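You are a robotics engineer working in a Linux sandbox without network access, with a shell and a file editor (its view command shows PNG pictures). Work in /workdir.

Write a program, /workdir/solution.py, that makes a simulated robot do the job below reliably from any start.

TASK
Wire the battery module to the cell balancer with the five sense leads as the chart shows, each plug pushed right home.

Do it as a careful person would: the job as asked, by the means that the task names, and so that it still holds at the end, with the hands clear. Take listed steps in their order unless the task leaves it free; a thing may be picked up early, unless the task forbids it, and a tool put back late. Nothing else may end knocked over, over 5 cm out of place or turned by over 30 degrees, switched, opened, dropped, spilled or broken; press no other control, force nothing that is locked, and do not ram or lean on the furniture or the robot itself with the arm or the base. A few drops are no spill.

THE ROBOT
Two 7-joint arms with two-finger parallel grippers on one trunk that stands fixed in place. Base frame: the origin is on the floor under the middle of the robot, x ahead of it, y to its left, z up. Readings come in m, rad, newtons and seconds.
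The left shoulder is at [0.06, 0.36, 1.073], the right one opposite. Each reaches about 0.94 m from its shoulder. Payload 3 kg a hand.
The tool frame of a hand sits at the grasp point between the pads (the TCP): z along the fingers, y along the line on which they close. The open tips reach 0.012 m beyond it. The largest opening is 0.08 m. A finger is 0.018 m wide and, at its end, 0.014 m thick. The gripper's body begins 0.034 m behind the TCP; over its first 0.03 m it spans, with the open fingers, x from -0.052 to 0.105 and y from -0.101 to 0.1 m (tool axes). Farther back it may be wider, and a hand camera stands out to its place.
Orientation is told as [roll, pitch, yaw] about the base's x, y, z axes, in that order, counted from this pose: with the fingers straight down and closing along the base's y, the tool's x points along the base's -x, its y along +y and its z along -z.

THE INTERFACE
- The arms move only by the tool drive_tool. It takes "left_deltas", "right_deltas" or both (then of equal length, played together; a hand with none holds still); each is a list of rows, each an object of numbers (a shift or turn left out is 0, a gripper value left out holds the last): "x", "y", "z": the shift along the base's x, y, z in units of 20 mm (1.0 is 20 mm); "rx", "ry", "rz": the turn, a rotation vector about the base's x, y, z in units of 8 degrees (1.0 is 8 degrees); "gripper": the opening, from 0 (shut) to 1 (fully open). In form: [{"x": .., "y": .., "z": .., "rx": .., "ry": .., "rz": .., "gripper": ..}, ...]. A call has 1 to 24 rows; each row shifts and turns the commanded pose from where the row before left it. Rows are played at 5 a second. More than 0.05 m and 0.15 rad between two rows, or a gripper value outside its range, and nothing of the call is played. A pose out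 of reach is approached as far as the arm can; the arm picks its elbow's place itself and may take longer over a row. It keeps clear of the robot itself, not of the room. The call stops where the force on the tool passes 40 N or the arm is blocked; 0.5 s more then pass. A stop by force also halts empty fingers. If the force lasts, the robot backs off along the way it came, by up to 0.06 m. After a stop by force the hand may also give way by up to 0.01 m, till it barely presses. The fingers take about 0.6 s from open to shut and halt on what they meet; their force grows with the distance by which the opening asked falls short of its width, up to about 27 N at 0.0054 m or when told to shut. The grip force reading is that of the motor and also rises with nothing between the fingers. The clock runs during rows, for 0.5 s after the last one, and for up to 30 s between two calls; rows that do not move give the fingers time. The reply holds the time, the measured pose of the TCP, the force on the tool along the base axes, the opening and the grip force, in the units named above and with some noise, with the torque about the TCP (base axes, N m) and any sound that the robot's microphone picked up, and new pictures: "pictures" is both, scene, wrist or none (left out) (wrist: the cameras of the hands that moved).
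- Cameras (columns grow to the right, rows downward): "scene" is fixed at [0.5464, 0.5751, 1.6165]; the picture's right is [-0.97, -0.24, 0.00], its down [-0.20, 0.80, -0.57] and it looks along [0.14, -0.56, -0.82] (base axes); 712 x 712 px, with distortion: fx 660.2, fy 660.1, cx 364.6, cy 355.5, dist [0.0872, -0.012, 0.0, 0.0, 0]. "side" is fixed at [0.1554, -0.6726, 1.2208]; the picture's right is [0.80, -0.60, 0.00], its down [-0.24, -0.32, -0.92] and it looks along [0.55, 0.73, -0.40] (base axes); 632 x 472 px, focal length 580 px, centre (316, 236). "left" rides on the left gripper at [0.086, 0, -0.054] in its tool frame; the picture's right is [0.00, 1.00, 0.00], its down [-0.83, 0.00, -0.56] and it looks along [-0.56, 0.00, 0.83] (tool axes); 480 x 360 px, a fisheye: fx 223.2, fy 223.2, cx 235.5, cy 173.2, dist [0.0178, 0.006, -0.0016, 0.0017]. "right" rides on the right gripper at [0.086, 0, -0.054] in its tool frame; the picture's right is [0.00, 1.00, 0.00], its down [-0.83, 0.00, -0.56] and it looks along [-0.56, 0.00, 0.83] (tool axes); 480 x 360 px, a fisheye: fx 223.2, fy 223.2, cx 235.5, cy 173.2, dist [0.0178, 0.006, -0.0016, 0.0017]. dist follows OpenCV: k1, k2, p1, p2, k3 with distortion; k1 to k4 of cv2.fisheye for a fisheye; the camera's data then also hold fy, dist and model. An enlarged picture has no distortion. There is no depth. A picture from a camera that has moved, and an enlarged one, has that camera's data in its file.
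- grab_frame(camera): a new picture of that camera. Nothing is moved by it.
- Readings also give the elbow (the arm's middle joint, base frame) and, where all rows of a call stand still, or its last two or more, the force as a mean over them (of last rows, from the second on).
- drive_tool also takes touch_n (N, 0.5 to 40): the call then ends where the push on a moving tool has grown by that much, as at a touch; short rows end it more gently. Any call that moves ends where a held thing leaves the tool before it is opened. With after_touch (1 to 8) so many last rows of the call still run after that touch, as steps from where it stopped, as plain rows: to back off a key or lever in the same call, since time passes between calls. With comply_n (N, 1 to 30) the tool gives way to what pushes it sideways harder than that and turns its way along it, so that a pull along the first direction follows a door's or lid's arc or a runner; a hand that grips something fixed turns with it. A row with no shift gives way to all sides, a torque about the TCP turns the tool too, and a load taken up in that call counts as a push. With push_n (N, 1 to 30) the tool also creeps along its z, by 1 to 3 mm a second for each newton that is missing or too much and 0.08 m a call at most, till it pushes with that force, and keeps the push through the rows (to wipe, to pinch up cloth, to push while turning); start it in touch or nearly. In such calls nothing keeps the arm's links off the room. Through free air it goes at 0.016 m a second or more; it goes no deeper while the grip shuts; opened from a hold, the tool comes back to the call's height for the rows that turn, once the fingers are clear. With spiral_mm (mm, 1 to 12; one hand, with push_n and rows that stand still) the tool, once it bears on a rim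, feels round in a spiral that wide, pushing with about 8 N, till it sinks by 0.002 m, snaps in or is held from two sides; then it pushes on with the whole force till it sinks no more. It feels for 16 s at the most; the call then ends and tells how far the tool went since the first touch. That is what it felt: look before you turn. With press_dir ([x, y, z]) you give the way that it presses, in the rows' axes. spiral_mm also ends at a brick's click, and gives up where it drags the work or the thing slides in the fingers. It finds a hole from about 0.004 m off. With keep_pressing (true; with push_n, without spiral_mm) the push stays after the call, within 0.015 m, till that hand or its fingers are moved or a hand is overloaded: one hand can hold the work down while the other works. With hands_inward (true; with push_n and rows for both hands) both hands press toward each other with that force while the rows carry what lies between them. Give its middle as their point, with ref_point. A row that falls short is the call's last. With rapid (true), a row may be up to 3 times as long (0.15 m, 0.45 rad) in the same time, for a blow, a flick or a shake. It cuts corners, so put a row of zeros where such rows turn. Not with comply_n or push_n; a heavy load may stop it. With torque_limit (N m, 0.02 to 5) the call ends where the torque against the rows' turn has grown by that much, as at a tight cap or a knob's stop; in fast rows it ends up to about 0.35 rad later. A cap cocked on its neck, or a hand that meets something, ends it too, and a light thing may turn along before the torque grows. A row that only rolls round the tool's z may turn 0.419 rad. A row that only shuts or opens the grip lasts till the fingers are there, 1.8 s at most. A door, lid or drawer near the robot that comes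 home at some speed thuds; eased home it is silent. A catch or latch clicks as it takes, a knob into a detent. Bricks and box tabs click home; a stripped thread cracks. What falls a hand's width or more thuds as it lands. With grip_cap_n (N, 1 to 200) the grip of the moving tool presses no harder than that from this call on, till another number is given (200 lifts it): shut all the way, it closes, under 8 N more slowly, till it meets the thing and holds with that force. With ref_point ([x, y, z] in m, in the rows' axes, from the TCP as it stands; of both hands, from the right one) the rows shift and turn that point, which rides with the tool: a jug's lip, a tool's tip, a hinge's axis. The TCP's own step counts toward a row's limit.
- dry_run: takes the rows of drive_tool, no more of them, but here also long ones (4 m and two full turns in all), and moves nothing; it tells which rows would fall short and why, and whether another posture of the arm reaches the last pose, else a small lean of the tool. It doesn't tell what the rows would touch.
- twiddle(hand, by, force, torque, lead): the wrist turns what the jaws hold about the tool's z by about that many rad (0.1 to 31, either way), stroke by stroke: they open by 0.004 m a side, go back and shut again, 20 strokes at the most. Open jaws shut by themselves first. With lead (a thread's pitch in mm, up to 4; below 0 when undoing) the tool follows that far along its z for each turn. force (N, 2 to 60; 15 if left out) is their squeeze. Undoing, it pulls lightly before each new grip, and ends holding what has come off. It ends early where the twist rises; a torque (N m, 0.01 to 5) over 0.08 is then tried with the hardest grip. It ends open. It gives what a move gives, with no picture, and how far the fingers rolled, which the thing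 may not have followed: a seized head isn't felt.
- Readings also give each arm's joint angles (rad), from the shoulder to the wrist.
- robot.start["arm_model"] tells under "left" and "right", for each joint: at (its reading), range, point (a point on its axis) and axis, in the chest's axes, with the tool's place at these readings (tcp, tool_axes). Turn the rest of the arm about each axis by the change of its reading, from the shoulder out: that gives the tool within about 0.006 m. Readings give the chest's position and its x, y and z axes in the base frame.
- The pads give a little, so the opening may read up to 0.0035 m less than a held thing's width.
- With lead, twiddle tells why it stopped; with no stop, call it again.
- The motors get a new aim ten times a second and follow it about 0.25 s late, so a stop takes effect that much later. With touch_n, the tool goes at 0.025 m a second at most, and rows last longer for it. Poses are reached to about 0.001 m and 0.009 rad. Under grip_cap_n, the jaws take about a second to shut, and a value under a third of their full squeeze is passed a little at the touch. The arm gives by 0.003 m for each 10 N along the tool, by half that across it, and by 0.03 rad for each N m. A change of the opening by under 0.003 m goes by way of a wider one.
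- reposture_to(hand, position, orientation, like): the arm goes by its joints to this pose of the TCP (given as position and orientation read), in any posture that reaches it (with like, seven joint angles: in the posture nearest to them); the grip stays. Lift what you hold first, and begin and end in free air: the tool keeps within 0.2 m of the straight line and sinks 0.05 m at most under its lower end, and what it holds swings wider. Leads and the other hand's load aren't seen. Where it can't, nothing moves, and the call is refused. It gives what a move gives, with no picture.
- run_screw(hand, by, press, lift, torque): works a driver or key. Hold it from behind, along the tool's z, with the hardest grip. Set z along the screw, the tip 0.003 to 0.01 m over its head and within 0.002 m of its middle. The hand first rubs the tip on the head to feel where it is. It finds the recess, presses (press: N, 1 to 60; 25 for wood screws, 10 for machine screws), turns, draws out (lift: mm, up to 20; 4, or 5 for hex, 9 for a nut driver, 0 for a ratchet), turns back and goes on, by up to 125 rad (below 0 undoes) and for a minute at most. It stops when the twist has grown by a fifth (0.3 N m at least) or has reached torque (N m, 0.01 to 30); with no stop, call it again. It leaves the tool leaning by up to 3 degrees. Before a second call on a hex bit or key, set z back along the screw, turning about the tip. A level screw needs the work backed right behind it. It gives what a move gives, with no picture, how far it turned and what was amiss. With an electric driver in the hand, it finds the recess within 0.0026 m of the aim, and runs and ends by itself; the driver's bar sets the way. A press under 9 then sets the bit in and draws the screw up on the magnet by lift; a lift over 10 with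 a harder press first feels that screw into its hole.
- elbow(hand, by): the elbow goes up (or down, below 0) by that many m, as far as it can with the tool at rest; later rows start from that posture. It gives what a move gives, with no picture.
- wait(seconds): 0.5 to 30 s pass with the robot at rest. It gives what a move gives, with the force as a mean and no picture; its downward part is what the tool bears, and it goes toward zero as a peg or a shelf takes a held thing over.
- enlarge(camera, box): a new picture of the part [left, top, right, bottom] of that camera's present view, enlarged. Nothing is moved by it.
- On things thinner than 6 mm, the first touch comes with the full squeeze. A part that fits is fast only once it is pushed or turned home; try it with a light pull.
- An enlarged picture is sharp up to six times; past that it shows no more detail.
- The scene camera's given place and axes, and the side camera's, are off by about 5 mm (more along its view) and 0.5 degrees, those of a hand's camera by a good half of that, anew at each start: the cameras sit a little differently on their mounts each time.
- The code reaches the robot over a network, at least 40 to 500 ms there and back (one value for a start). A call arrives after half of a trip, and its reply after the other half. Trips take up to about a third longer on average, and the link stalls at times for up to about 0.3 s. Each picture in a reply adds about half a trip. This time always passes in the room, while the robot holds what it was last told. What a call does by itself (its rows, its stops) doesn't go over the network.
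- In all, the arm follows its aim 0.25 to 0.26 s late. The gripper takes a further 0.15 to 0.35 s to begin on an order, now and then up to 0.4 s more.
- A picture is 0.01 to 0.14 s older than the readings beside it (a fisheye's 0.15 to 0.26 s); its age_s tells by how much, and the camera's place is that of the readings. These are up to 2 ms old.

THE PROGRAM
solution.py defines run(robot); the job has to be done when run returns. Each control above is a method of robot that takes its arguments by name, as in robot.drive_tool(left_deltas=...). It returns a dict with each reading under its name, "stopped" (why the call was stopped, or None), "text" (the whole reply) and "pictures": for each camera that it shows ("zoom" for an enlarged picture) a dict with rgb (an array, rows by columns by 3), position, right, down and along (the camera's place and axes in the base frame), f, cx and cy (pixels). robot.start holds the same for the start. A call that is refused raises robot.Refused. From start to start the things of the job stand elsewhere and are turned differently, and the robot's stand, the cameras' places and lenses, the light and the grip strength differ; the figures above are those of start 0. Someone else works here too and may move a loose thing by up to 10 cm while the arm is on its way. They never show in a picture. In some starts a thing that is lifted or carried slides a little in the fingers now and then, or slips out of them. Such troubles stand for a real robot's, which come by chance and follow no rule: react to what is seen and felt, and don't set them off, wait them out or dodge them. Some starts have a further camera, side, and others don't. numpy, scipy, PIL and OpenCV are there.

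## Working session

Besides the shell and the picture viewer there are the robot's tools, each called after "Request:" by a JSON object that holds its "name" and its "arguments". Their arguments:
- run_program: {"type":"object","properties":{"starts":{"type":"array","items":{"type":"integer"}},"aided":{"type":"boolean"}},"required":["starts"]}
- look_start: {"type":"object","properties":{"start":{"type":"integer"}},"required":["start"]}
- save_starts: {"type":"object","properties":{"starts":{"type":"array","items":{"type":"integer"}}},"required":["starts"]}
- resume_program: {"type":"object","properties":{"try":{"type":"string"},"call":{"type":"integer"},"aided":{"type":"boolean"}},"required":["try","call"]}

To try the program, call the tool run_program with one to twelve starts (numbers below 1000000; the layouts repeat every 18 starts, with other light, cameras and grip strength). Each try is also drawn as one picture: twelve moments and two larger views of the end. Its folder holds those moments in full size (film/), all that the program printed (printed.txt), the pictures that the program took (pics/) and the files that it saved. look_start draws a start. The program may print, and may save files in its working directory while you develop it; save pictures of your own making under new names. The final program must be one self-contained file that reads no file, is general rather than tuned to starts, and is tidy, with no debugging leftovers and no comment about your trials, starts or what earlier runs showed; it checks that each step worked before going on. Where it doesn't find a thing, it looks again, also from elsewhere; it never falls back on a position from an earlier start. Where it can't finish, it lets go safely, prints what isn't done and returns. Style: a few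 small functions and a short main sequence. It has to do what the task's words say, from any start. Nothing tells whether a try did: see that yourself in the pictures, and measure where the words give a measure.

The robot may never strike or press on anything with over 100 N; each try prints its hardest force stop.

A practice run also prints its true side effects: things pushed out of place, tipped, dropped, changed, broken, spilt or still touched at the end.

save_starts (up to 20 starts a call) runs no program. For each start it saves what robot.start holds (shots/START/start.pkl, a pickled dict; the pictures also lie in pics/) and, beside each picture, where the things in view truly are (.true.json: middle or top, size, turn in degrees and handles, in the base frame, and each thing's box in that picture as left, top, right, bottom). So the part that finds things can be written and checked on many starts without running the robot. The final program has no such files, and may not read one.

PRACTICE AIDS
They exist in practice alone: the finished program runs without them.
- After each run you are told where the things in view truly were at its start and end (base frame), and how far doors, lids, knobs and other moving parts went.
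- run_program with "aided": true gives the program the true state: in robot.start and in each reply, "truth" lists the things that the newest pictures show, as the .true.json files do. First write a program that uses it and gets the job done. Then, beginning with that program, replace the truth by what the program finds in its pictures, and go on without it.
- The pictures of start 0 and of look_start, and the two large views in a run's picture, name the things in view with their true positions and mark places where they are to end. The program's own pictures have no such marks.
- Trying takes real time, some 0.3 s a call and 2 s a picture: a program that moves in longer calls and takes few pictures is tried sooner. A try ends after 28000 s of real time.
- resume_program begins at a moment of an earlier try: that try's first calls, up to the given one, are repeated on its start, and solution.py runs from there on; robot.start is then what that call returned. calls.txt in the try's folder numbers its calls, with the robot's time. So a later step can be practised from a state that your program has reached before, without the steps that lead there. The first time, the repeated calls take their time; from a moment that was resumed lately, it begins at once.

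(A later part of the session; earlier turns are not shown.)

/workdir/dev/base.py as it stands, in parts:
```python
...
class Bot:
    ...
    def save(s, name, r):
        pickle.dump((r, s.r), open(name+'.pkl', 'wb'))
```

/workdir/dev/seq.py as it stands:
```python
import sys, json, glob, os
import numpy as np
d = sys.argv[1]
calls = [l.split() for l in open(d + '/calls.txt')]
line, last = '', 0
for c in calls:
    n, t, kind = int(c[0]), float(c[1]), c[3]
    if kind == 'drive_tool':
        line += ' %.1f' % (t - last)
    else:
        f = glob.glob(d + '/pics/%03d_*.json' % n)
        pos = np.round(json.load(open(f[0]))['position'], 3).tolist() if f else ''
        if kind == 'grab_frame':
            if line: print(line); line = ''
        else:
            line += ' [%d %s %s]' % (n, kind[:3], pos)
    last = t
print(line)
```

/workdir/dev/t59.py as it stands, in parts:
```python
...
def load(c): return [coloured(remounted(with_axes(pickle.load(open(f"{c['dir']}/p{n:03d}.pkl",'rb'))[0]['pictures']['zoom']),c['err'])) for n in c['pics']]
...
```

Request:
{"name": "run_program", "arguments": {"starts": [612,613,614,615,616,617,618,619,620,621,622,623]}}

```text
start 612: the program ran to its end; ended at 594 s after 299 calls; force stops 0; side effects: none; picture: runs/037_start612/film.png
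truly, at the start (base frame, m): black sense lead middle [0.662, 0.113, 0.743]; black plug middle [0.657, 0.384, 0.747], turned -178.0 degrees; black plug middle [0.722, -0.145, 0.752], turned -148.0 degrees; white sense lead middle [0.569, -0.017, 0.742]; white plug middle [0.562, 0.255, 0.747], turned -179.0 degrees; white plug middle [0.575, -0.289, 0.747], turned -179.0 degrees; yellow sense lead middle [0.726, 0.069, 0.742]; yellow plug middle [0.731, 0.341, 0.747], turned 179.0 degrees; yellow plug middle [0.72, -0.203, 0.747], turned 179.0 degrees; blue sense lead middle [0.663, -0.123, 0.742]; blue plug middle [0.625, 0.146, 0.747], turned -172.0 degrees; blue plug middle [0.701, -0.392, 0.747], turned -172.0 degrees; red sense lead middle [0.674, -0.02, 0.743]; red plug middle [0.693, 0.249, 0.747], turned 175.0 degrees; red plug middle [0.646, -0.288, 0.747], turned 175.0 degrees
truly, at the end (base frame, m): black sense lead middle [0.654, 0.096, 0.756]; black plug middle [0.76, 0.255, 0.79], turned 90.0 degrees; black plug middle [0.76, -0.045, 0.79], turned -90.0 degrees; white sense lead middle [0.637, 0.059, 0.76]; white plug middle [0.76, 0.215, 0.79], turned 90.0 degrees; white plug middle [0.76, -0.085, 0.79], turned -90.0 degrees; yellow sense lead middle [0.64, 0.038, 0.76]; yellow plug middle [0.76, 0.175, 0.79], turned 90.0 degrees; yellow plug middle [0.76, -0.125, 0.79], turned -90.0 degrees; blue sense lead middle [0.654, -0.047, 0.76]; blue plug middle [0.76, 0.135, 0.79], turned -106.0 degrees; blue plug middle [0.76, -0.165, 0.79], turned -90.0 degrees; red sense lead middle [0.659, -0.034, 0.759]; red plug middle [0.76, 0.095, 0.79], turned 90.0 degrees; red plug middle [0.76, -0.205, 0.79], turned -90.0 degrees
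All five leads are plugged in.

start 613: the program ran to its end; ended at 618 s after 310 calls; force stops 0; side effects: none; picture: runs/037_start613/film.png
truly, at the start (base frame, m): black sense lead middle [0.713, 0.302, 0.742]; black plug middle [0.77, 0.568, 0.747], turned 168.0 degrees; black plug middle [0.655, 0.036, 0.747], turned 168.0 degrees; white sense lead middle [0.592, 0.32, 0.742]; white plug middle [0.593, 0.588, 0.747], turned -180.0 degrees; white plug middle [0.592, 0.062, 0.747], turned 155.0 degrees; yellow sense lead middle [0.757, 0.173, 0.742]; yellow plug middle [0.716, 0.441, 0.747], turned -164.0 degrees; yellow plug middle [0.776, -0.098, 0.747], turned -176.0 degrees; blue sense lead middle [0.568, 0.229, 0.743]; blue plug middle [0.613, 0.493, 0.747], turned 175.0 degrees; blue plug middle [0.566, -0.035, 0.747], turned 180.0 degrees; red sense lead middle [0.703, 0.057, 0.743]; red plug middle [0.708, 0.329, 0.747], turned -179.0 degrees; red plug middle [0.677, -0.213, 0.747], turned 173.0 degrees
truly, at the end (base frame, m): black sense lead middle [0.642, 0.325, 0.759]; black plug middle [0.76, 0.455, 0.79], turned 90.0 degrees; black plug middle [0.76, 0.155, 0.79], turned -90.0 degrees; white sense lead middle [0.637, 0.268, 0.76]; white plug middle [0.76, 0.415, 0.79], turned 90.0 degrees; white plug middle [0.76, 0.115, 0.79], turned -90.0 degrees; yellow sense lead middle [0.651, 0.2, 0.757]; yellow plug middle [0.76, 0.375, 0.79], turned 90.0 degrees; yellow plug middle [0.76, 0.075, 0.79], turned -90.0 degrees; blue sense lead middle [0.637, 0.186, 0.761]; blue plug middle [0.76, 0.335, 0.79], turned 90.0 degrees; blue plug middle [0.76, 0.035, 0.79], turned -90.0 degrees; red sense lead middle [0.669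, 0.114, 0.758]; red plug middle [0.76, 0.295, 0.79], turned 90.0 degrees; red plug middle [0.76, -0.005, 0.79], turned -90.0 degrees
All five leads are plugged in.

start 614: the program ran to its end; ended at 1006 s after 473 calls; force stops 0; side effects: none; picture: runs/037_start614/film.png
truly, at the start (base frame, m): black sense lead middle [0.643, 0.286, 0.742]; black plug middle [0.627, 0.555, 0.747], turned 175.0 degrees; black plug middle [0.666, 0.017, 0.747], turned -176.0 degrees; white sense lead middle [0.651, 0.327, 0.743]; white plug middle [0.681, 0.597, 0.747], turned 170.0 degrees; white plug middle [0.593, 0.064, 0.749], turned 162.0 degrees; yellow sense lead middle [0.741, 0.315, 0.742]; yellow plug middle [0.77, 0.585, 0.747], turned 174.0 degrees; yellow plug middle [0.712, 0.044, 0.747], turned 174.0 degrees; blue sense lead middle [0.593, 0.229, 0.742]; blue plug middle [0.597, 0.499, 0.747], turned -179.0 degrees; blue plug middle [0.601, -0.042, 0.747], turned 176.0 degrees; red sense lead middle [0.697, 0.215, 0.742]; red plug middle [0.708, 0.487, 0.747], turned 178.0 degrees; red plug middle [0.686, -0.056, 0.747], turned 178.0 degrees
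truly, at the end (base frame, m): black sense lead middle [0.644, 0.284, 0.758]; black plug middle [0.76, 0.455, 0.79], turned 90.0 degrees; black plug middle [0.76, 0.155, 0.79], turned -90.0 degrees; white sense lead middle [0.643, 0.26, 0.76]; white plug middle [0.76, 0.415, 0.79], turned 90.0 degrees; white plug middle [0.76, 0.115, 0.79], turned -90.0 degrees; yellow sense lead middle [0.64, 0.239, 0.762]; yellow plug middle [0.76, 0.375, 0.79], turned 90.0 degrees; yellow plug middle [0.76, 0.075, 0.79], turned 178.0 degrees; blue sense lead middle [0.645, 0.195, 0.758]; blue plug middle [0.76, 0.335, 0.79], turned 90.0 degrees; blue plug middle [0.76, 0.035, 0.79], turned -90.0 degrees; red sense lead middle [0.641, 0.144, 0.759]; red plug middle [0.76, 0.295, 0.79], turned 90.0 degrees; red plug middle [0.76, -0.005, 0.79], turned -90.0 degrees
All five leads are plugged in.

start 615: the program ran to its end; ended at 1115 s after 517 calls; force stops 1, the hardest at 49 N; side effects: none; picture: runs/037_start615/film.png
truly, at the start (base frame, m): black sense lead middle [0.662, 0.159, 0.743]; black plug middle [0.684, 0.427, 0.747], turned 174.0 degrees; black plug middle [0.638, -0.108, 0.747], turned 176.0 degrees; white sense lead middle [0.615, 0.254, 0.742]; white plug middle [0.637, 0.525, 0.747], turned 175.0 degrees; white plug middle [0.592, -0.017, 0.747], turned 175.0 degrees; yellow sense lead middle [0.754, 0.092, 0.742]; yellow plug middle [0.74, 0.363, 0.747], turned -177.0 degrees; yellow plug middle [0.769, -0.18, 0.747], turned -177.0 degrees; blue sense lead middle [0.628, 0.085, 0.743]; blue plug middle [0.639, 0.355, 0.747], turned 178.0 degrees; blue plug middle [0.618, -0.186, 0.747], turned 172.0 degrees; red sense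 lead middle [0.633, -0.008, 0.742]; red plug middle [0.69, 0.257, 0.747], turned 170.0 degrees; red plug middle [0.576, -0.274, 0.747], turned 168.0 degrees; wiring chart middle [0.994, -0.177, 0.902], turned -115.0 degrees
truly, at the end (base frame, m): black sense lead middle [0.642, 0.197, 0.759]; black plug middle [0.76, 0.355, 0.79], turned 90.0 degrees; black plug middle [0.76, 0.055, 0.79], turned -90.0 degrees; white sense lead middle [0.638, 0.176, 0.761]; white plug middle [0.76, 0.315, 0.79], turned 90.0 degrees; white plug middle [0.76, 0.015, 0.79], turned -90.0 degrees; yellow sense lead middle [0.641, 0.114, 0.758]; yellow plug middle [0.76, 0.275, 0.79], turned -71.0 degrees; yellow plug middle [0.76, -0.025, 0.79], turned -90.0 degrees; blue sense lead middle [0.656, 0.124, 0.762]; blue plug middle [0.76, 0.235, 0.79], turned 85.0 degrees; blue plug middle [0.76, -0.065, 0.79], turned -90.0 degrees; red sense lead middle [0.649, 0.02, 0.756]; red plug middle [0.76, 0.195, 0.79], turned 90.0 degrees; red plug middle [0.76, -0.105, 0.79], turned -90.0 degrees
All five leads are plugged in.

start 616: the program ran to its end; ended at 1842 s after 860 calls; force stops 1, the hardest at 51 N; side effects: none; picture: runs/037_start616/film.png
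truly, at the start (base frame, m): black sense lead middle [0.76, 0.265, 0.742]; black plug middle [0.772, 0.537, 0.747], turned 177.0 degrees; black plug middle [0.747, -0.006, 0.747], turned 177.0 degrees; white sense lead middle [0.628, 0.211, 0.742]; white plug middle [0.622, 0.483, 0.747], turned -179.0 degrees; white plug middle [0.635, -0.061, 0.747], turned -179.0 degrees; yellow sense lead middle [0.723, 0.188, 0.742]; yellow plug middle [0.726, 0.458, 0.747], turned -179.0 degrees; yellow plug middle [0.722, -0.082, 0.747], turned 176.0 degrees; blue sense lead middle [0.704, 0.001, 0.744]; blue plug middle [0.746, 0.266, 0.747], turned -178.0 degrees; blue plug middle [0.655, -0.265, 0.747], turned 171.0 degrees; red sense lead middle [0.696, 0.032, 0.742]; red plug middle [0.699, 0.3, 0.747], turned -178.0 degrees; red plug middle [0.701, -0.236, 0.747], turned 179.0 degrees
truly, at the end (base frame, m): black sense lead middle [0.673, 0.228, 0.777]; black plug middle [0.76, 0.355, 0.79], turned -90.0 degrees; black plug middle [0.76, 0.055, 0.79], turned -91.0 degrees; white sense lead middle [0.638, 0.168, 0.757]; white plug middle [0.76, 0.315, 0.79], turned 90.0 degrees; white plug middle [0.76, 0.015, 0.79], turned -90.0 degrees; yellow sense lead middle [0.649, 0.151, 0.757]; yellow plug middle [0.76, 0.275, 0.79], turned 90.0 degrees; yellow plug middle [0.76, -0.025, 0.79], turned -97.0 degrees; blue sense lead middle [0.667, 0.035, 0.775]; blue plug middle [0.76, 0.234, 0.79], turned 91.0 degrees; blue plug middle [0.76, -0.065, 0.79], turned -38.0 degrees; red sense lead middle [0.64, 0.035, 0.762]; red plug middle [0.76, 0.195, 0.79], turned 90.0 degrees; red plug middle [0.76, -0.105, 0.79], turned -90.0 degrees
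All five leads are plugged in.

start 617: the program ran to its end; ended at 997 s after 447 calls; force stops 0; side effects: none; picture: runs/037_start617/film.png
truly, at the start (base frame, m): black sense lead middle [0.748, 0.225, 0.742]; black plug middle [0.753, 0.496, 0.747], turned 179.0 degrees; black plug middle [0.744, -0.047, 0.747], turned 179.0 degrees; white sense lead middle [0.652, 0.192, 0.742]; white plug middle [0.663, 0.464, 0.747], turned 177.0 degrees; white plug middle [0.657, -0.079, 0.747], turned -176.0 degrees; yellow sense lead middle [0.732, 0.143, 0.743]; yellow plug middle [0.74, 0.414, 0.747], turned 179.0 degrees; yellow plug middle [0.725, -0.129, 0.747], turned -174.0 degrees; blue sense lead middle [0.63, -0.004, 0.742]; blue plug middle [0.612, 0.267, 0.747], turned -176.0 degrees; blue plug middle [0.649, -0.275, 0.747], turned -176.0 degrees; red sense lead middle [0.729, -0.049, 0.742]; red plug middle [0.68, 0.218, 0.747], turned -169.0 degrees; red plug middle [0.78, -0.315, 0.747], turned -169.0 degrees; wiring chart middle [1.036, -0.2, 0.902], turned -87.0 degrees
truly, at the end (base frame, m): black sense lead middle [0.681, 0.12, 0.768]; black plug middle [0.76, 0.305, 0.79], turned 90.0 degrees; black plug middle [0.76, 0.005, 0.79], turned -37.0 degrees; white sense lead middle [0.65, 0.139, 0.755]; white plug middle [0.76, 0.265, 0.79], turned 90.0 degrees; white plug middle [0.76, -0.035, 0.79], turned -90.0 degrees; yellow sense lead middle [0.661, 0.083, 0.763]; yellow plug middle [0.76, 0.225, 0.79], turned 90.0 degrees; yellow plug middle [0.76, -0.075, 0.79], turned 32.0 degrees; blue sense lead middle [0.641, 0.022, 0.757]; blue plug middle [0.76, 0.185, 0.79], turned 90.0 degrees; blue plug middle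 [0.76, -0.115, 0.79], turned -90.0 degrees; red sense lead middle [0.641, -0.017, 0.759]; red plug middle [0.76, 0.145, 0.79], turned 90.0 degrees; red plug middle [0.76, -0.155, 0.79], turned -70.0 degrees
All five leads are plugged in.

start 618: the program ran to its end; ended at 862 s after 420 calls; force stops 0; side effects: none; picture: runs/037_start618/film.png
truly, at the start (base frame, m): black sense lead middle [0.731, 0.115, 0.742]; black plug middle [0.74, 0.387, 0.747], turned 178.0 degrees; black plug middle [0.722, -0.157, 0.747], turned 178.0 degrees; white sense lead middle [0.622, 0.258, 0.742]; white plug middle [0.644, 0.529, 0.747], turned 175.0 degrees; white plug middle [0.599, -0.013, 0.747], turned 175.0 degrees; yellow sense lead middle [0.711, 0.231, 0.742]; yellow plug middle [0.709, 0.503, 0.747], turned -180.0 degrees; yellow plug middle [0.713, -0.04, 0.747], turned -180.0 degrees; blue sense lead middle [0.57, 0.068, 0.742]; blue plug middle [0.569, 0.34, 0.747], turned -180.0 degrees; blue plug middle [0.571, -0.204, 0.747], turned -180.0 degrees; red sense lead middle [0.662, 0.017, 0.742]; red plug middle [0.695, 0.287, 0.747], turned 173.0 degrees; red plug middle [0.63, -0.253, 0.747], turned 173.0 degrees
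truly, at the end (base frame, m): black sense lead middle [0.651, 0.227, 0.76]; black plug middle [0.76, 0.405, 0.79], turned 91.0 degrees; black plug middle [0.76, 0.105, 0.79], turned -90.0 degrees; white sense lead middle [0.638, 0.221, 0.76]; white plug middle [0.76, 0.365, 0.79], turned 90.0 degrees; white plug middle [0.76, 0.065, 0.79], turned -90.0 degrees; yellow sense lead middle [0.643, 0.193, 0.762]; yellow plug middle [0.76, 0.325, 0.79], turned -115.0 degrees; yellow plug middle [0.76, 0.025, 0.79], turned -85.0 degrees; blue sense lead middle [0.642, 0.15, 0.767]; blue plug middle [0.759, 0.285, 0.79], turned 90.0 degrees; blue plug middle [0.76, -0.015, 0.79], turned -90.0 degrees; red sense lead middle [0.643, 0.109, 0.76]; red plug middle [0.76, 0.245, 0.79], turned -94.0 degrees; red plug middle [0.76, -0.055, 0.79], turned -90.0 degrees
All five leads are plugged in.

start 619: the program ran to its end; ended at 640 s after 270 calls; force stops 0; side effects: none; picture: runs/037_start619/film.png
truly, at the start (base frame, m): black sense lead middle [0.658, 0.273, 0.742]; black plug middle [0.656, 0.545, 0.747], turned -180.0 degrees; black plug middle [0.66, 0.001, 0.747], turned -180.0 degrees; white sense lead middle [0.581, 0.275, 0.742]; white plug middle [0.577, 0.547, 0.747], turned -179.0 degrees; white plug middle [0.585, 0.003, 0.747], turned -175.0 degrees; yellow sense lead middle [0.742, 0.27, 0.743]; yellow plug middle [0.777, 0.537, 0.747], turned 160.0 degrees; yellow plug middle [0.714, 0.0, 0.747], turned 173.0 degrees; blue sense lead middle [0.605, 0.153, 0.742]; blue plug middle [0.619, 0.425, 0.747], turned 177.0 degrees; blue plug middle [0.587, -0.118, 0.747], turned 175.0 degrees; red sense lead middle [0.713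, 0.152, 0.742]; red plug middle [0.697, 0.424, 0.747], turned -177.0 degrees; red plug middle [0.729, -0.119, 0.747], turned -177.0 degrees
truly, at the end (base frame, m): black sense lead middle [0.66, 0.273, 0.756]; black plug middle [0.76, 0.455, 0.79], turned 90.0 degrees; black plug middle [0.76, 0.155, 0.79], turned -90.0 degrees; white sense lead middle [0.636, 0.266, 0.761]; white plug middle [0.76, 0.415, 0.79], turned 90.0 degrees; white plug middle [0.76, 0.115, 0.79], turned -90.0 degrees; yellow sense lead middle [0.64, 0.236, 0.759]; yellow plug middle [0.76, 0.375, 0.79], turned 90.0 degrees; yellow plug middle [0.76, 0.075, 0.79], turned -90.0 degrees; blue sense lead middle [0.644, 0.168, 0.759]; blue plug middle [0.76, 0.335, 0.79], turned 90.0 degrees; blue plug middle [0.76, 0.035, 0.79], turned -90.0 degrees; red sense lead middle [0.651, 0.152, 0.758]; red plug middle [0.76, 0.295, 0.79], turned 90.0 degrees; red plug middle [0.76, -0.005, 0.79], turned -90.0 degrees
All five leads are plugged in.

start 620: the program ran to its end; ended at 724 s after 344 calls; force stops 0; side effects: none; picture: runs/037_start620/film.png
truly, at the start (base frame, m): black sense lead middle [0.71, 0.349, 0.743]; black plug middle [0.754, 0.617, 0.747], turned 170.0 degrees; black plug middle [0.663, 0.082, 0.747], turned 171.0 degrees; white sense lead middle [0.613, 0.298, 0.742]; white plug middle [0.642, 0.568, 0.747], turned 174.0 degrees; white plug middle [0.585, 0.029, 0.747], turned 174.0 degrees; yellow sense lead middle [0.751, 0.267, 0.742]; yellow plug middle [0.777, 0.538, 0.747], turned 172.0 degrees; yellow plug middle [0.727, -0.004, 0.747], turned 175.0 degrees; blue sense lead middle [0.623, 0.23, 0.743]; blue plug middle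 [0.601, 0.5, 0.747], turned -177.0 degrees; blue plug middle [0.642, -0.04, 0.747], turned -176.0 degrees; red sense lead middle [0.691, 0.217, 0.742]; red plug middle [0.697, 0.485, 0.747], turned 178.0 degrees; red plug middle [0.688, -0.051, 0.747], turned 179.0 degrees
truly, at the end (base frame, m): black sense lead middle [0.653, 0.333, 0.757]; black plug middle [0.76, 0.455, 0.79], turned 90.0 degrees; black plug middle [0.76, 0.155, 0.79], turned -90.0 degrees; white sense lead middle [0.642, 0.279, 0.759]; white plug middle [0.76, 0.415, 0.79], turned 90.0 degrees; white plug middle [0.76, 0.115, 0.79], turned -90.0 degrees; yellow sense lead middle [0.657, 0.197, 0.758]; yellow plug middle [0.76, 0.375, 0.79], turned -65.0 degrees; yellow plug middle [0.76, 0.075, 0.79], turned -90.0 degrees; blue sense lead middle [0.649, 0.212, 0.761]; blue plug middle [0.76, 0.335, 0.79], turned 90.0 degrees; blue plug middle [0.76, 0.035, 0.79], turned -90.0 degrees; red sense lead middle [0.65, 0.165, 0.76]; red plug middle [0.76, 0.295, 0.79], turned 90.0 degrees; red plug middle [0.76, -0.005, 0.79], turned -102.0 degrees
All five leads are plugged in.

start 621: the program ran to its end; ended at 548 s after 290 calls; force stops 0; side effects: none; picture: runs/037_start621/film.png
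truly, at the start (base frame, m): black sense lead middle [0.641, 0.173, 0.742]; black plug middle [0.642, 0.444, 0.747], turned 179.0 degrees; black plug middle [0.634, -0.096, 0.747], turned -175.0 degrees; white sense lead middle [0.603, 0.213, 0.742]; white plug middle [0.607, 0.485, 0.747], turned 179.0 degrees; white plug middle [0.599, -0.059, 0.747], turned 179.0 degrees; yellow sense lead middle [0.716, 0.207, 0.743]; yellow plug middle [0.709, 0.479, 0.747], turned -179.0 degrees; yellow plug middle [0.722, -0.065, 0.747], turned -179.0 degrees; blue sense lead middle [0.64, 0.027, 0.743]; blue plug middle [0.623, 0.293, 0.747], turned 166.0 degrees; blue plug middle [0.66, -0.242, 0.747], turned -176.0 degrees; red sense lead middle [0.712, 0.05, 0.742]; red plug middle [0.677, 0.32, 0.747], turned -173.0 degrees; red plug middle [0.747, -0.22, 0.747], turned -173.0 degrees
truly, at the end (base frame, m): black sense lead middle [0.644, 0.182, 0.761]; black plug middle [0.76, 0.355, 0.79], turned 90.0 degrees; black plug middle [0.76, 0.055, 0.79], turned -90.0 degrees; white sense lead middle [0.646, 0.189, 0.762]; white plug middle [0.76, 0.315, 0.79], turned 90.0 degrees; white plug middle [0.76, 0.015, 0.79], turned -90.0 degrees; yellow sense lead middle [0.644, 0.122, 0.759]; yellow plug middle [0.76, 0.275, 0.79], turned 90.0 degrees; yellow plug middle [0.76, -0.025, 0.79], turned -90.0 degrees; blue sense lead middle [0.649, 0.059, 0.759]; blue plug middle [0.76, 0.235, 0.79], turned 90.0 degrees; blue plug middle [0.76, -0.065, 0.79], turned -90.0 degrees; red sense lead middle [0.639, 0.057, 0.762]; red plug middle [0.76, 0.195, 0.79], turned 90.0 degrees; red plug middle [0.76, -0.105, 0.79], turned -90.0 degrees
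All five leads are plugged in.

start 622: the program ran to its end; ended at 539 s after 260 calls; force stops 0; side effects: none; picture: runs/037_start622/film.png
truly, at the start (base frame, m): black sense lead middle [0.666, 0.211, 0.742]; black plug middle [0.661, 0.483, 0.747], turned -179.0 degrees; black plug middle [0.672, -0.061, 0.747], turned -179.0 degrees; white sense lead middle [0.598, 0.189, 0.742]; white plug middle [0.621, 0.46, 0.747], turned 175.0 degrees; white plug middle [0.574, -0.082, 0.747], turned 175.0 degrees; yellow sense lead middle [0.732, 0.183, 0.742]; yellow plug middle [0.741, 0.452, 0.747], turned -178.0 degrees; yellow plug middle [0.726, -0.087, 0.747], turned 178.0 degrees; blue sense lead middle [0.625, 0.105, 0.742]; blue plug middle [0.632, 0.377, 0.747], turned 178.0 degrees; blue plug middle [0.618, -0.167, 0.747], turned 178.0 degrees; red sense lead middle [0.704, -0.024, 0.743]; red plug middle [0.751, 0.235, 0.747], turned 153.0 degrees; red plug middle [0.691, -0.292, 0.747], turned 174.0 degrees; wiring chart middle [1.063, -0.011, 0.902], turned -103.0 degrees
truly, at the end (base frame, m): black sense lead middle [0.645, 0.211, 0.756]; black plug middle [0.76, 0.355, 0.79], turned 90.0 degrees; black plug middle [0.76, 0.055, 0.79], turned -90.0 degrees; white sense lead middle [0.637, 0.169, 0.761]; white plug middle [0.76, 0.315, 0.79], turned 90.0 degrees; white plug middle [0.76, 0.015, 0.79], turned -90.0 degrees; yellow sense lead middle [0.649, 0.156, 0.762]; yellow plug middle [0.76, 0.275, 0.79], turned 90.0 degrees; yellow plug middle [0.76, -0.025, 0.79], turned 170.0 degrees; blue sense lead middle [0.638, 0.094, 0.761]; blue plug middle [0.76, 0.235, 0.79], turned 90.0 degrees; blue plug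 middle [0.76, -0.065, 0.79], turned -90.0 degrees; red sense lead middle [0.642, 0.027, 0.76]; red plug middle [0.76, 0.195, 0.79], turned 90.0 degrees; red plug middle [0.76, -0.105, 0.79], turned -90.0 degrees
All five leads are plugged in.

start 623: the program ran to its end; ended at 719 s after 323 calls; force stops 1, the hardest at 69 N; side effects: none; picture: runs/037_start623/film.png
truly, at the start (base frame, m): black sense lead middle [0.659, 0.222, 0.742]; black plug middle [0.666, 0.494, 0.747], turned 179.0 degrees; black plug middle [0.649, -0.049, 0.747], turned 176.0 degrees; white sense lead middle [0.593, 0.163, 0.742]; white plug middle [0.619, 0.432, 0.747], turned 175.0 degrees; white plug middle [0.57, -0.107, 0.747], turned 176.0 degrees; yellow sense lead middle [0.747, 0.089, 0.742]; yellow plug middle [0.738, 0.361, 0.747], turned -178.0 degrees; yellow plug middle [0.757, -0.183, 0.747], turned -178.0 degrees; blue sense lead middle [0.588, 0.018, 0.743]; blue plug middle [0.568, 0.281, 0.747], turned 165.0 degrees; blue plug middle [0.612, -0.25, 0.747], turned -173.0 degrees; red sense lead middle [0.674, 0.121, 0.742]; red plug middle [0.694, 0.393, 0.747], turned 175.0 degrees; red plug middle [0.65, -0.149, 0.747], turned 167.0 degrees
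truly, at the end (base frame, m): black sense lead middle [0.653, 0.217, 0.758]; black plug middle [0.76, 0.355, 0.79], turned -34.0 degrees; black plug middle [0.76, 0.055, 0.79], turned -90.0 degrees; white sense lead middle [0.642, 0.147, 0.761]; white plug middle [0.76, 0.315, 0.79], turned 90.0 degrees; white plug middle [0.76, 0.015, 0.79], turned -90.0 degrees; yellow sense lead middle [0.653, 0.116, 0.757]; yellow plug middle [0.76, 0.275, 0.79], turned 86.0 degrees; yellow plug middle [0.76, -0.025, 0.79], turned -90.0 degrees; blue sense lead middle [0.638, 0.072, 0.764]; blue plug middle [0.76, 0.235, 0.79], turned 157.0 degrees; blue plug middle [0.76, -0.065, 0.79], turned -90.0 degrees; red sense lead middle [0.658, 0.08, 0.761]; red plug middle [0.759, 0.195, 0.79], turned 90.0 degrees; red plug middle [0.76, -0.105, 0.79], turned -90.0 degrees
All five leads are plugged in.
```

```bash
cd /workdir; for s in 616 618 623; do echo == $s; python3 dev/seq.py runs/037_start$s | tail -2 | cut -c1-700; ls runs/037_start$s/pics/*.png | tail -4; done; grep -h "plug middle \[0.759" -r runs/*/printed.txt | head -3; ls runs/037_start618
```

```text
== 616
 4.8 [802 enl ] 2.8 [804 enl ] 3.4 1.4 4.1 1.4 1.2 2.9 5.4 4.2 1.6 1.3 1.1 5.5 3.4 2.9
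 5.1 [822 enl ] 2.7 [824 enl ] 3.5 1.1 1.3 2.0 1.3 1.3 3.8 [832 enl ] 2.1 6.9 1.5 1.0 5.5 2.6 [839 enl [0.622, 0.295, 1.064]] 4.8 [841 enl ] 4.0 5.3 1.8 1.2 2.2 2.1 1.0 5.5 2.4 [851 enl ] 3.5 3.7 [854 enl ] 2.7 1.1 2.9 1.0 1.0 2.9
runs/037_start616/pics/905_zoom.png
runs/037_start616/pics/907_zoom.png
runs/037_start616/pics/918_zoom.png
runs/037_start616/pics/921_zoom.png
== 618
 6.5 [363 enl ] 2.7 [365 enl ] 4.3 1.3 3.1 0.7 1.2 5.6 1.3 1.8 1.1 1.0 4.2
 4.5 [380 enl [0.626, 0.003, 1.064]] 2.7 [382 enl ] 3.7 1.3 3.6 1.2 1.3 4.0 [389 enl ] 2.2 6.3 1.4 1.1 2.6 5.5 5.4 1.9 [398 enl ] 5.0 [400 enl ] 3.8 4.2 1.7 1.2 2.1 1.9 1.0 5.3 5.4 0.8 4.1 [412 enl ] 4.5 [414 enl ] 2.6 0.9 2.8 1.2 1.0 1.2
runs/037_start618/pics/450_zoom.png
runs/037_start618/pics/452_zoom.png
runs/037_start618/pics/465_zoom.png
runs/037_start618/pics/467_zoom.png
== 623
 5.2 [281 enl ] 3.0 [283 enl ] 3.5 1.5 3.9 1.5 1.4 4.2 [290 enl ] 2.5 6.1 1.4 1.2 4.6
 3.4 [299 enl ] 3.0 [301 enl ] 3.3 1.5 2.5 1.5 1.4 3.2 [308 enl ] 2.6 13.4 1.4 1.2 3.8 [314 enl ] 6.6 2.7 [317 enl ] 2.5 1.1 3.0 1.4 1.2 3.0
runs/037_start623/pics/347_zoom.png
runs/037_start623/pics/355_zoom.png
runs/037_start623/pics/361_zoom.png
runs/037_start623/pics/365_zoom.png
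calls.txt
film
film.png
pics
printed.txt
solution.py
```

View /workdir/runs/037_start616/film.png

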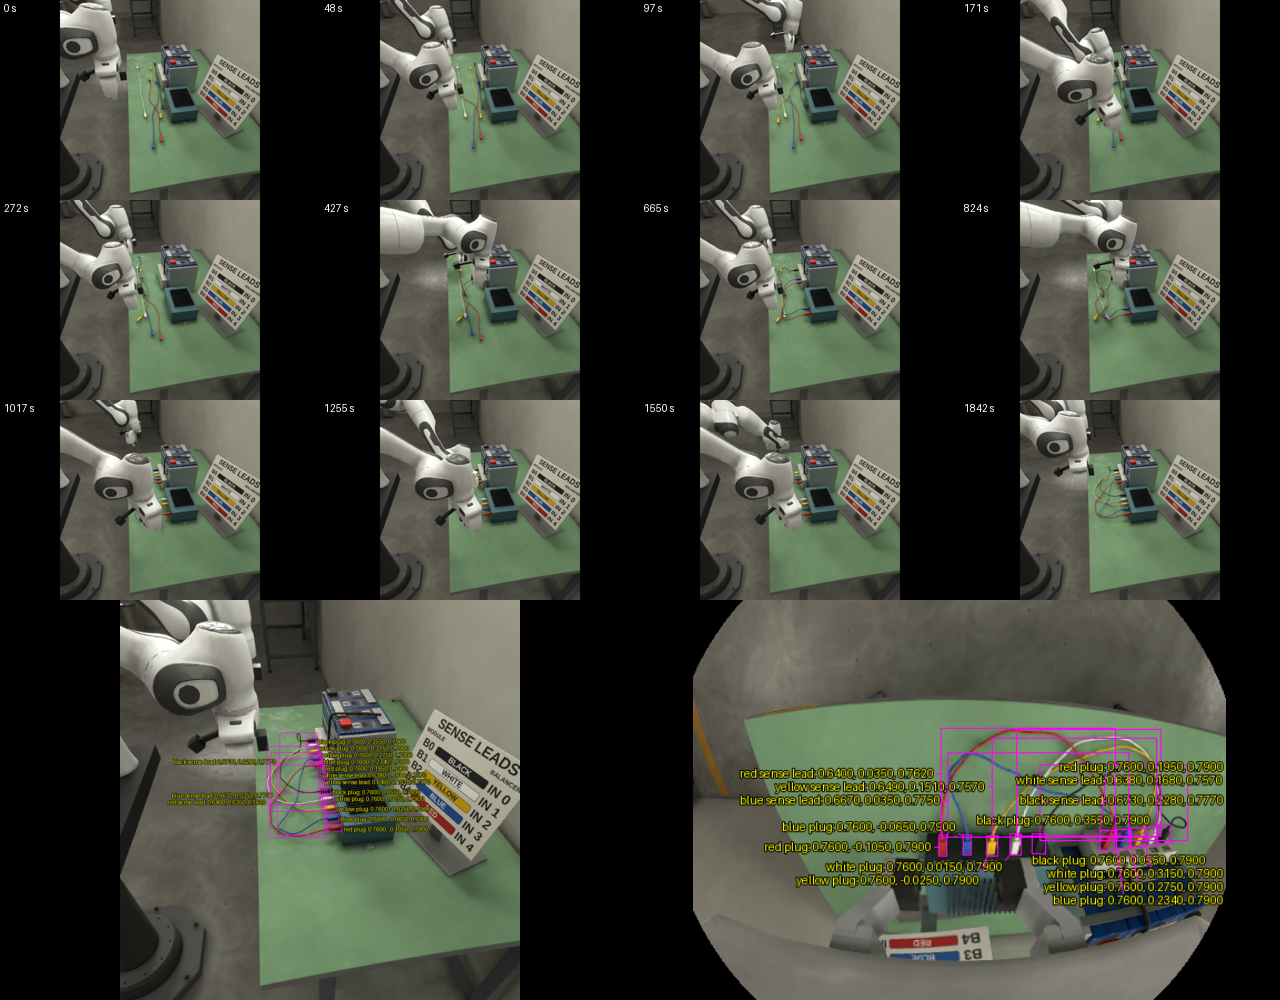

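```bash
cd /workdir; python3 - <<'EOF'
import json, numpy as np
from PIL import Image
fs=['runs/037_start618/pics/452_zoom','runs/037_start618/pics/467_zoom','runs/037_start623/pics/365_zoom']
ims=[Image.open(f+'.png').convert('RGB') for f in fs]
for f,i in zip(fs,ims): print(f,i.size,json.load(open(f+'.json'))['position'])
ims=[i.resize((i.width*2,i.height*2),Image.LANCZOS) if i.width<700 else i for i in ims]
W=sum(i.width for i in ims);H=max(i.height for i in ims)
o=Image.new('RGB',(W,H));x=0
for i in ims:o.paste(i,(x,0));x+=i.width
print(o.size);o.save('view/a.png')
EOF
```

```text
runs/037_start618/pics/452_zoom (480, 480) [0.7423, 0.2388, 1.0201]
runs/037_start618/pics/467_zoom (480, 480) [0.7423, 0.2381, 1.0194]
runs/037_start623/pics/365_zoom (480, 480) [0.7412, 0.1905, 1.0196]
(2880, 960)
```

View /workdir/view/a.png

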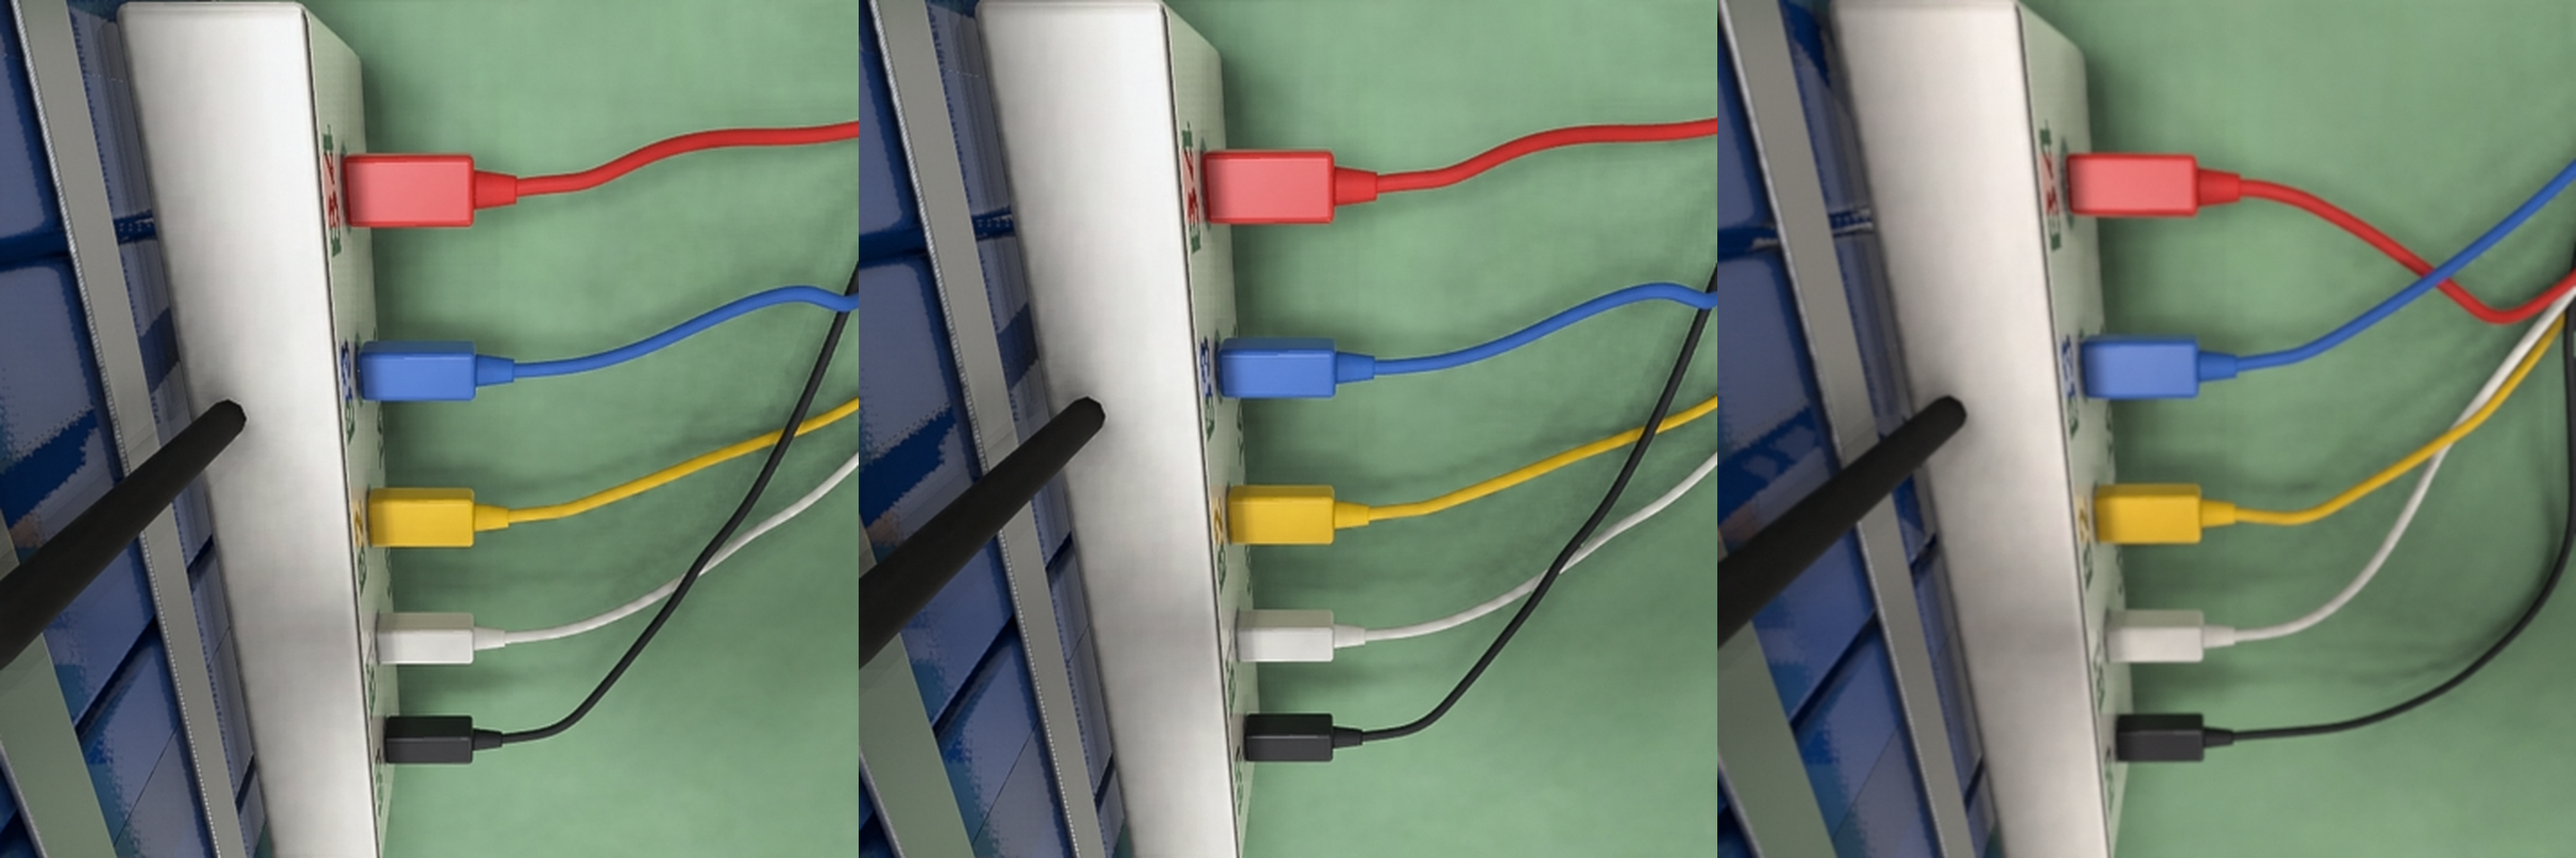

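```bash
cd /workdir; cat > dev/t71.py <<'EOF'
import glob,pickle,numpy as np,collections
vals=collections.Counter()
for d in sorted(glob.glob('runs/*')):
    ps=sorted(glob.glob(d+'/p*.pkl'))
    if not ps: continue
    try: r=pickle.load(open(ps[-1],'rb'))
    except Exception: continue
    r=r[0] if isinstance(r,tuple) else r
    if not isinstance(r,dict) or not r.get('truth'): continue
    seen={}
    for p in ps[-6:]:
        r=pickle.load(open(p,'rb')); r=r[0] if isinstance(r,tuple) else r
        for x in r.get('truth') or []:
            c=x['centre']
            if 'plug' in x['name'] and abs(c[2]-0.79)<0.003 and c[0]>0.75: seen[round(c[1]*25)]=c[0]
    print(d,sorted(seen.values()))
EOF
python3 dev/t71.py | tail -25; grep -h -A3 "# gaps" runs/03[45]*/log.txt | grep "gaps\|PRESSED" | grep -v "^--" | awk '{print}' | grep -E " (0\.[6-9]|[1-9]\.[0-9])" | head -30
```

```text
runs/015_start96 [0.76, 0.76, 0.76, 0.76, 0.76, 0.76, 0.76, 0.76, 0.76, 0.76]
runs/015_start98 [0.76, 0.76, 0.76, 0.76, 0.76, 0.76, 0.76, 0.76, 0.76, 0.76]
runs/016_start84 [0.757, 0.759, 0.76, 0.76, 0.76, 0.76, 0.76, 0.76, 0.76, 0.76]
runs/017_start100 [0.76, 0.76, 0.76, 0.76, 0.76, 0.76, 0.76, 0.76, 0.76, 0.76]
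runs/017_start101 [0.76, 0.76, 0.76, 0.76, 0.76, 0.76, 0.76, 0.76, 0.76, 0.76]
runs/017_start103 [0.76, 0.76, 0.76, 0.76, 0.76, 0.76, 0.76, 0.76, 0.76, 0.76]
runs/017_start105 [0.76, 0.76, 0.76, 0.76, 0.76, 0.76, 0.76, 0.76, 0.76, 0.76]
runs/017_start110 [0.759, 0.76, 0.76, 0.76, 0.76, 0.76, 0.76, 0.76, 0.76, 0.76]
runs/017_start112 [0.76, 0.76, 0.76, 0.76, 0.76, 0.76, 0.76, 0.76, 0.76, 0.76]
runs/017_start90 [0.76, 0.76, 0.76, 0.76, 0.76, 0.76, 0.76, 0.76, 0.76, 0.76]
runs/017_start91 [0.76, 0.76, 0.76, 0.76, 0.76, 0.76, 0.76, 0.76, 0.76]
runs/017_start93 [0.76, 0.76, 0.76, 0.76, 0.76, 0.76, 0.76, 0.76, 0.76, 0.76]
runs/017_start95 [0.76, 0.76, 0.76, 0.76, 0.76, 0.76, 0.76, 0.76, 0.76, 0.76]
runs/017_start97 [0.76, 0.76, 0.76, 0.76, 0.76, 0.76, 0.76, 0.76, 0.76, 0.76]
runs/017_start99 [0.76, 0.76, 0.76, 0.76, 0.76, 0.76, 0.76, 0.76, 0.76, 0.76]
runs/018_start91 [0.758, 0.758, 0.76, 0.76, 0.76, 0.76]
runs/019_start100 [0.759, 0.76, 0.76, 0.76, 0.76, 0.76, 0.76, 0.76, 0.76]
runs/019_start110 [0.76, 0.76, 0.76, 0.76, 0.76, 0.76, 0.76, 0.76, 0.76, 0.76]
runs/019_start91 [0.758, 0.759, 0.76, 0.76, 0.76, 0.76, 0.76, 0.76, 0.76, 0.76]
runs/033_start423 []
runs/033_start441 []
runs/033_start459 []
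runs/033_start477 []
runs/033_start495 []
runs/033_start513 []
# gaps {'b0': -0.2, 'b1': 0.4, 'b2': 0.7, 'b3': -0.1, 'b4': 0.3}
# gaps {'b0': -0.4, 'b1': 0.8, 'b2': 0.6, 'b3': -0.0, 'b4': 0.2}
# gaps {'m0': 1.9, 'm1': 0.6, 'm2': 0.5, 'm3': -0.1, 'm4': -0.4}
# gaps {'b0': -0.4, 'b1': 0.6, 'b2': 0.6, 'b3': -0.0, 'b4': 0.0}
# gaps {'m0': -0.0, 'm1': 0.4, 'm2': 1.1, 'm3': 0.1, 'm4': -0.1}
# gaps {'b0': -0.1, 'b1': 0.6, 'b2': 0.0, 'b3': -0.0, 'b4': 0.3}
# gaps {'b0': 0.3, 'b1': 0.2, 'b2': -0.0, 'b3': -0.0, 'b4': 0.6}
# gaps {'b0': -0.1, 'b1': 0.9, 'b2': -0.0, 'b3': 0.0, 'b4': 0.4}
# gaps {'b0': -0.1, 'b1': 0.7, 'b2': -0.0, 'b3': 0.0, 'b4': 0.5}
# gaps {'b0': -0.2, 'b1': 0.9, 'b2': -0.0, 'b3': 0.0, 'b4': 0.2}
# gaps {'b0': -0.3, 'b1': 0.9, 'b2': -0.0, 'b3': 0.0, 'b4': 0.0}
# gaps {'b0': 0.0, 'b1': 0.8, 'b2': -0.0, 'b3': -0.0, 'b4': 0.6}
# gaps {'b0': 0.1, 'b1': 0.8, 'b2': -0.0, 'b3': -0.0, 'b4': 0.6}
# gaps {'b0': -0.5, 'b1': 0.9, 'b2': -0.0, 'b3': 0.0, 'b4': 0.3}
# gaps {'b0': -0.4, 'b1': 0.9, 'b2': -0.0, 'b3': 0.1, 'b4': 0.3}
# gaps {'b0': -0.0, 'b1': 0.7, 'b2': -0.0, 'b3': 0.2, 'b4': 0.1}
# gaps {'b0': -0.3, 'b1': 0.7, 'b2': -0.0, 'b3': 0.0, 'b4': 0.3}
```

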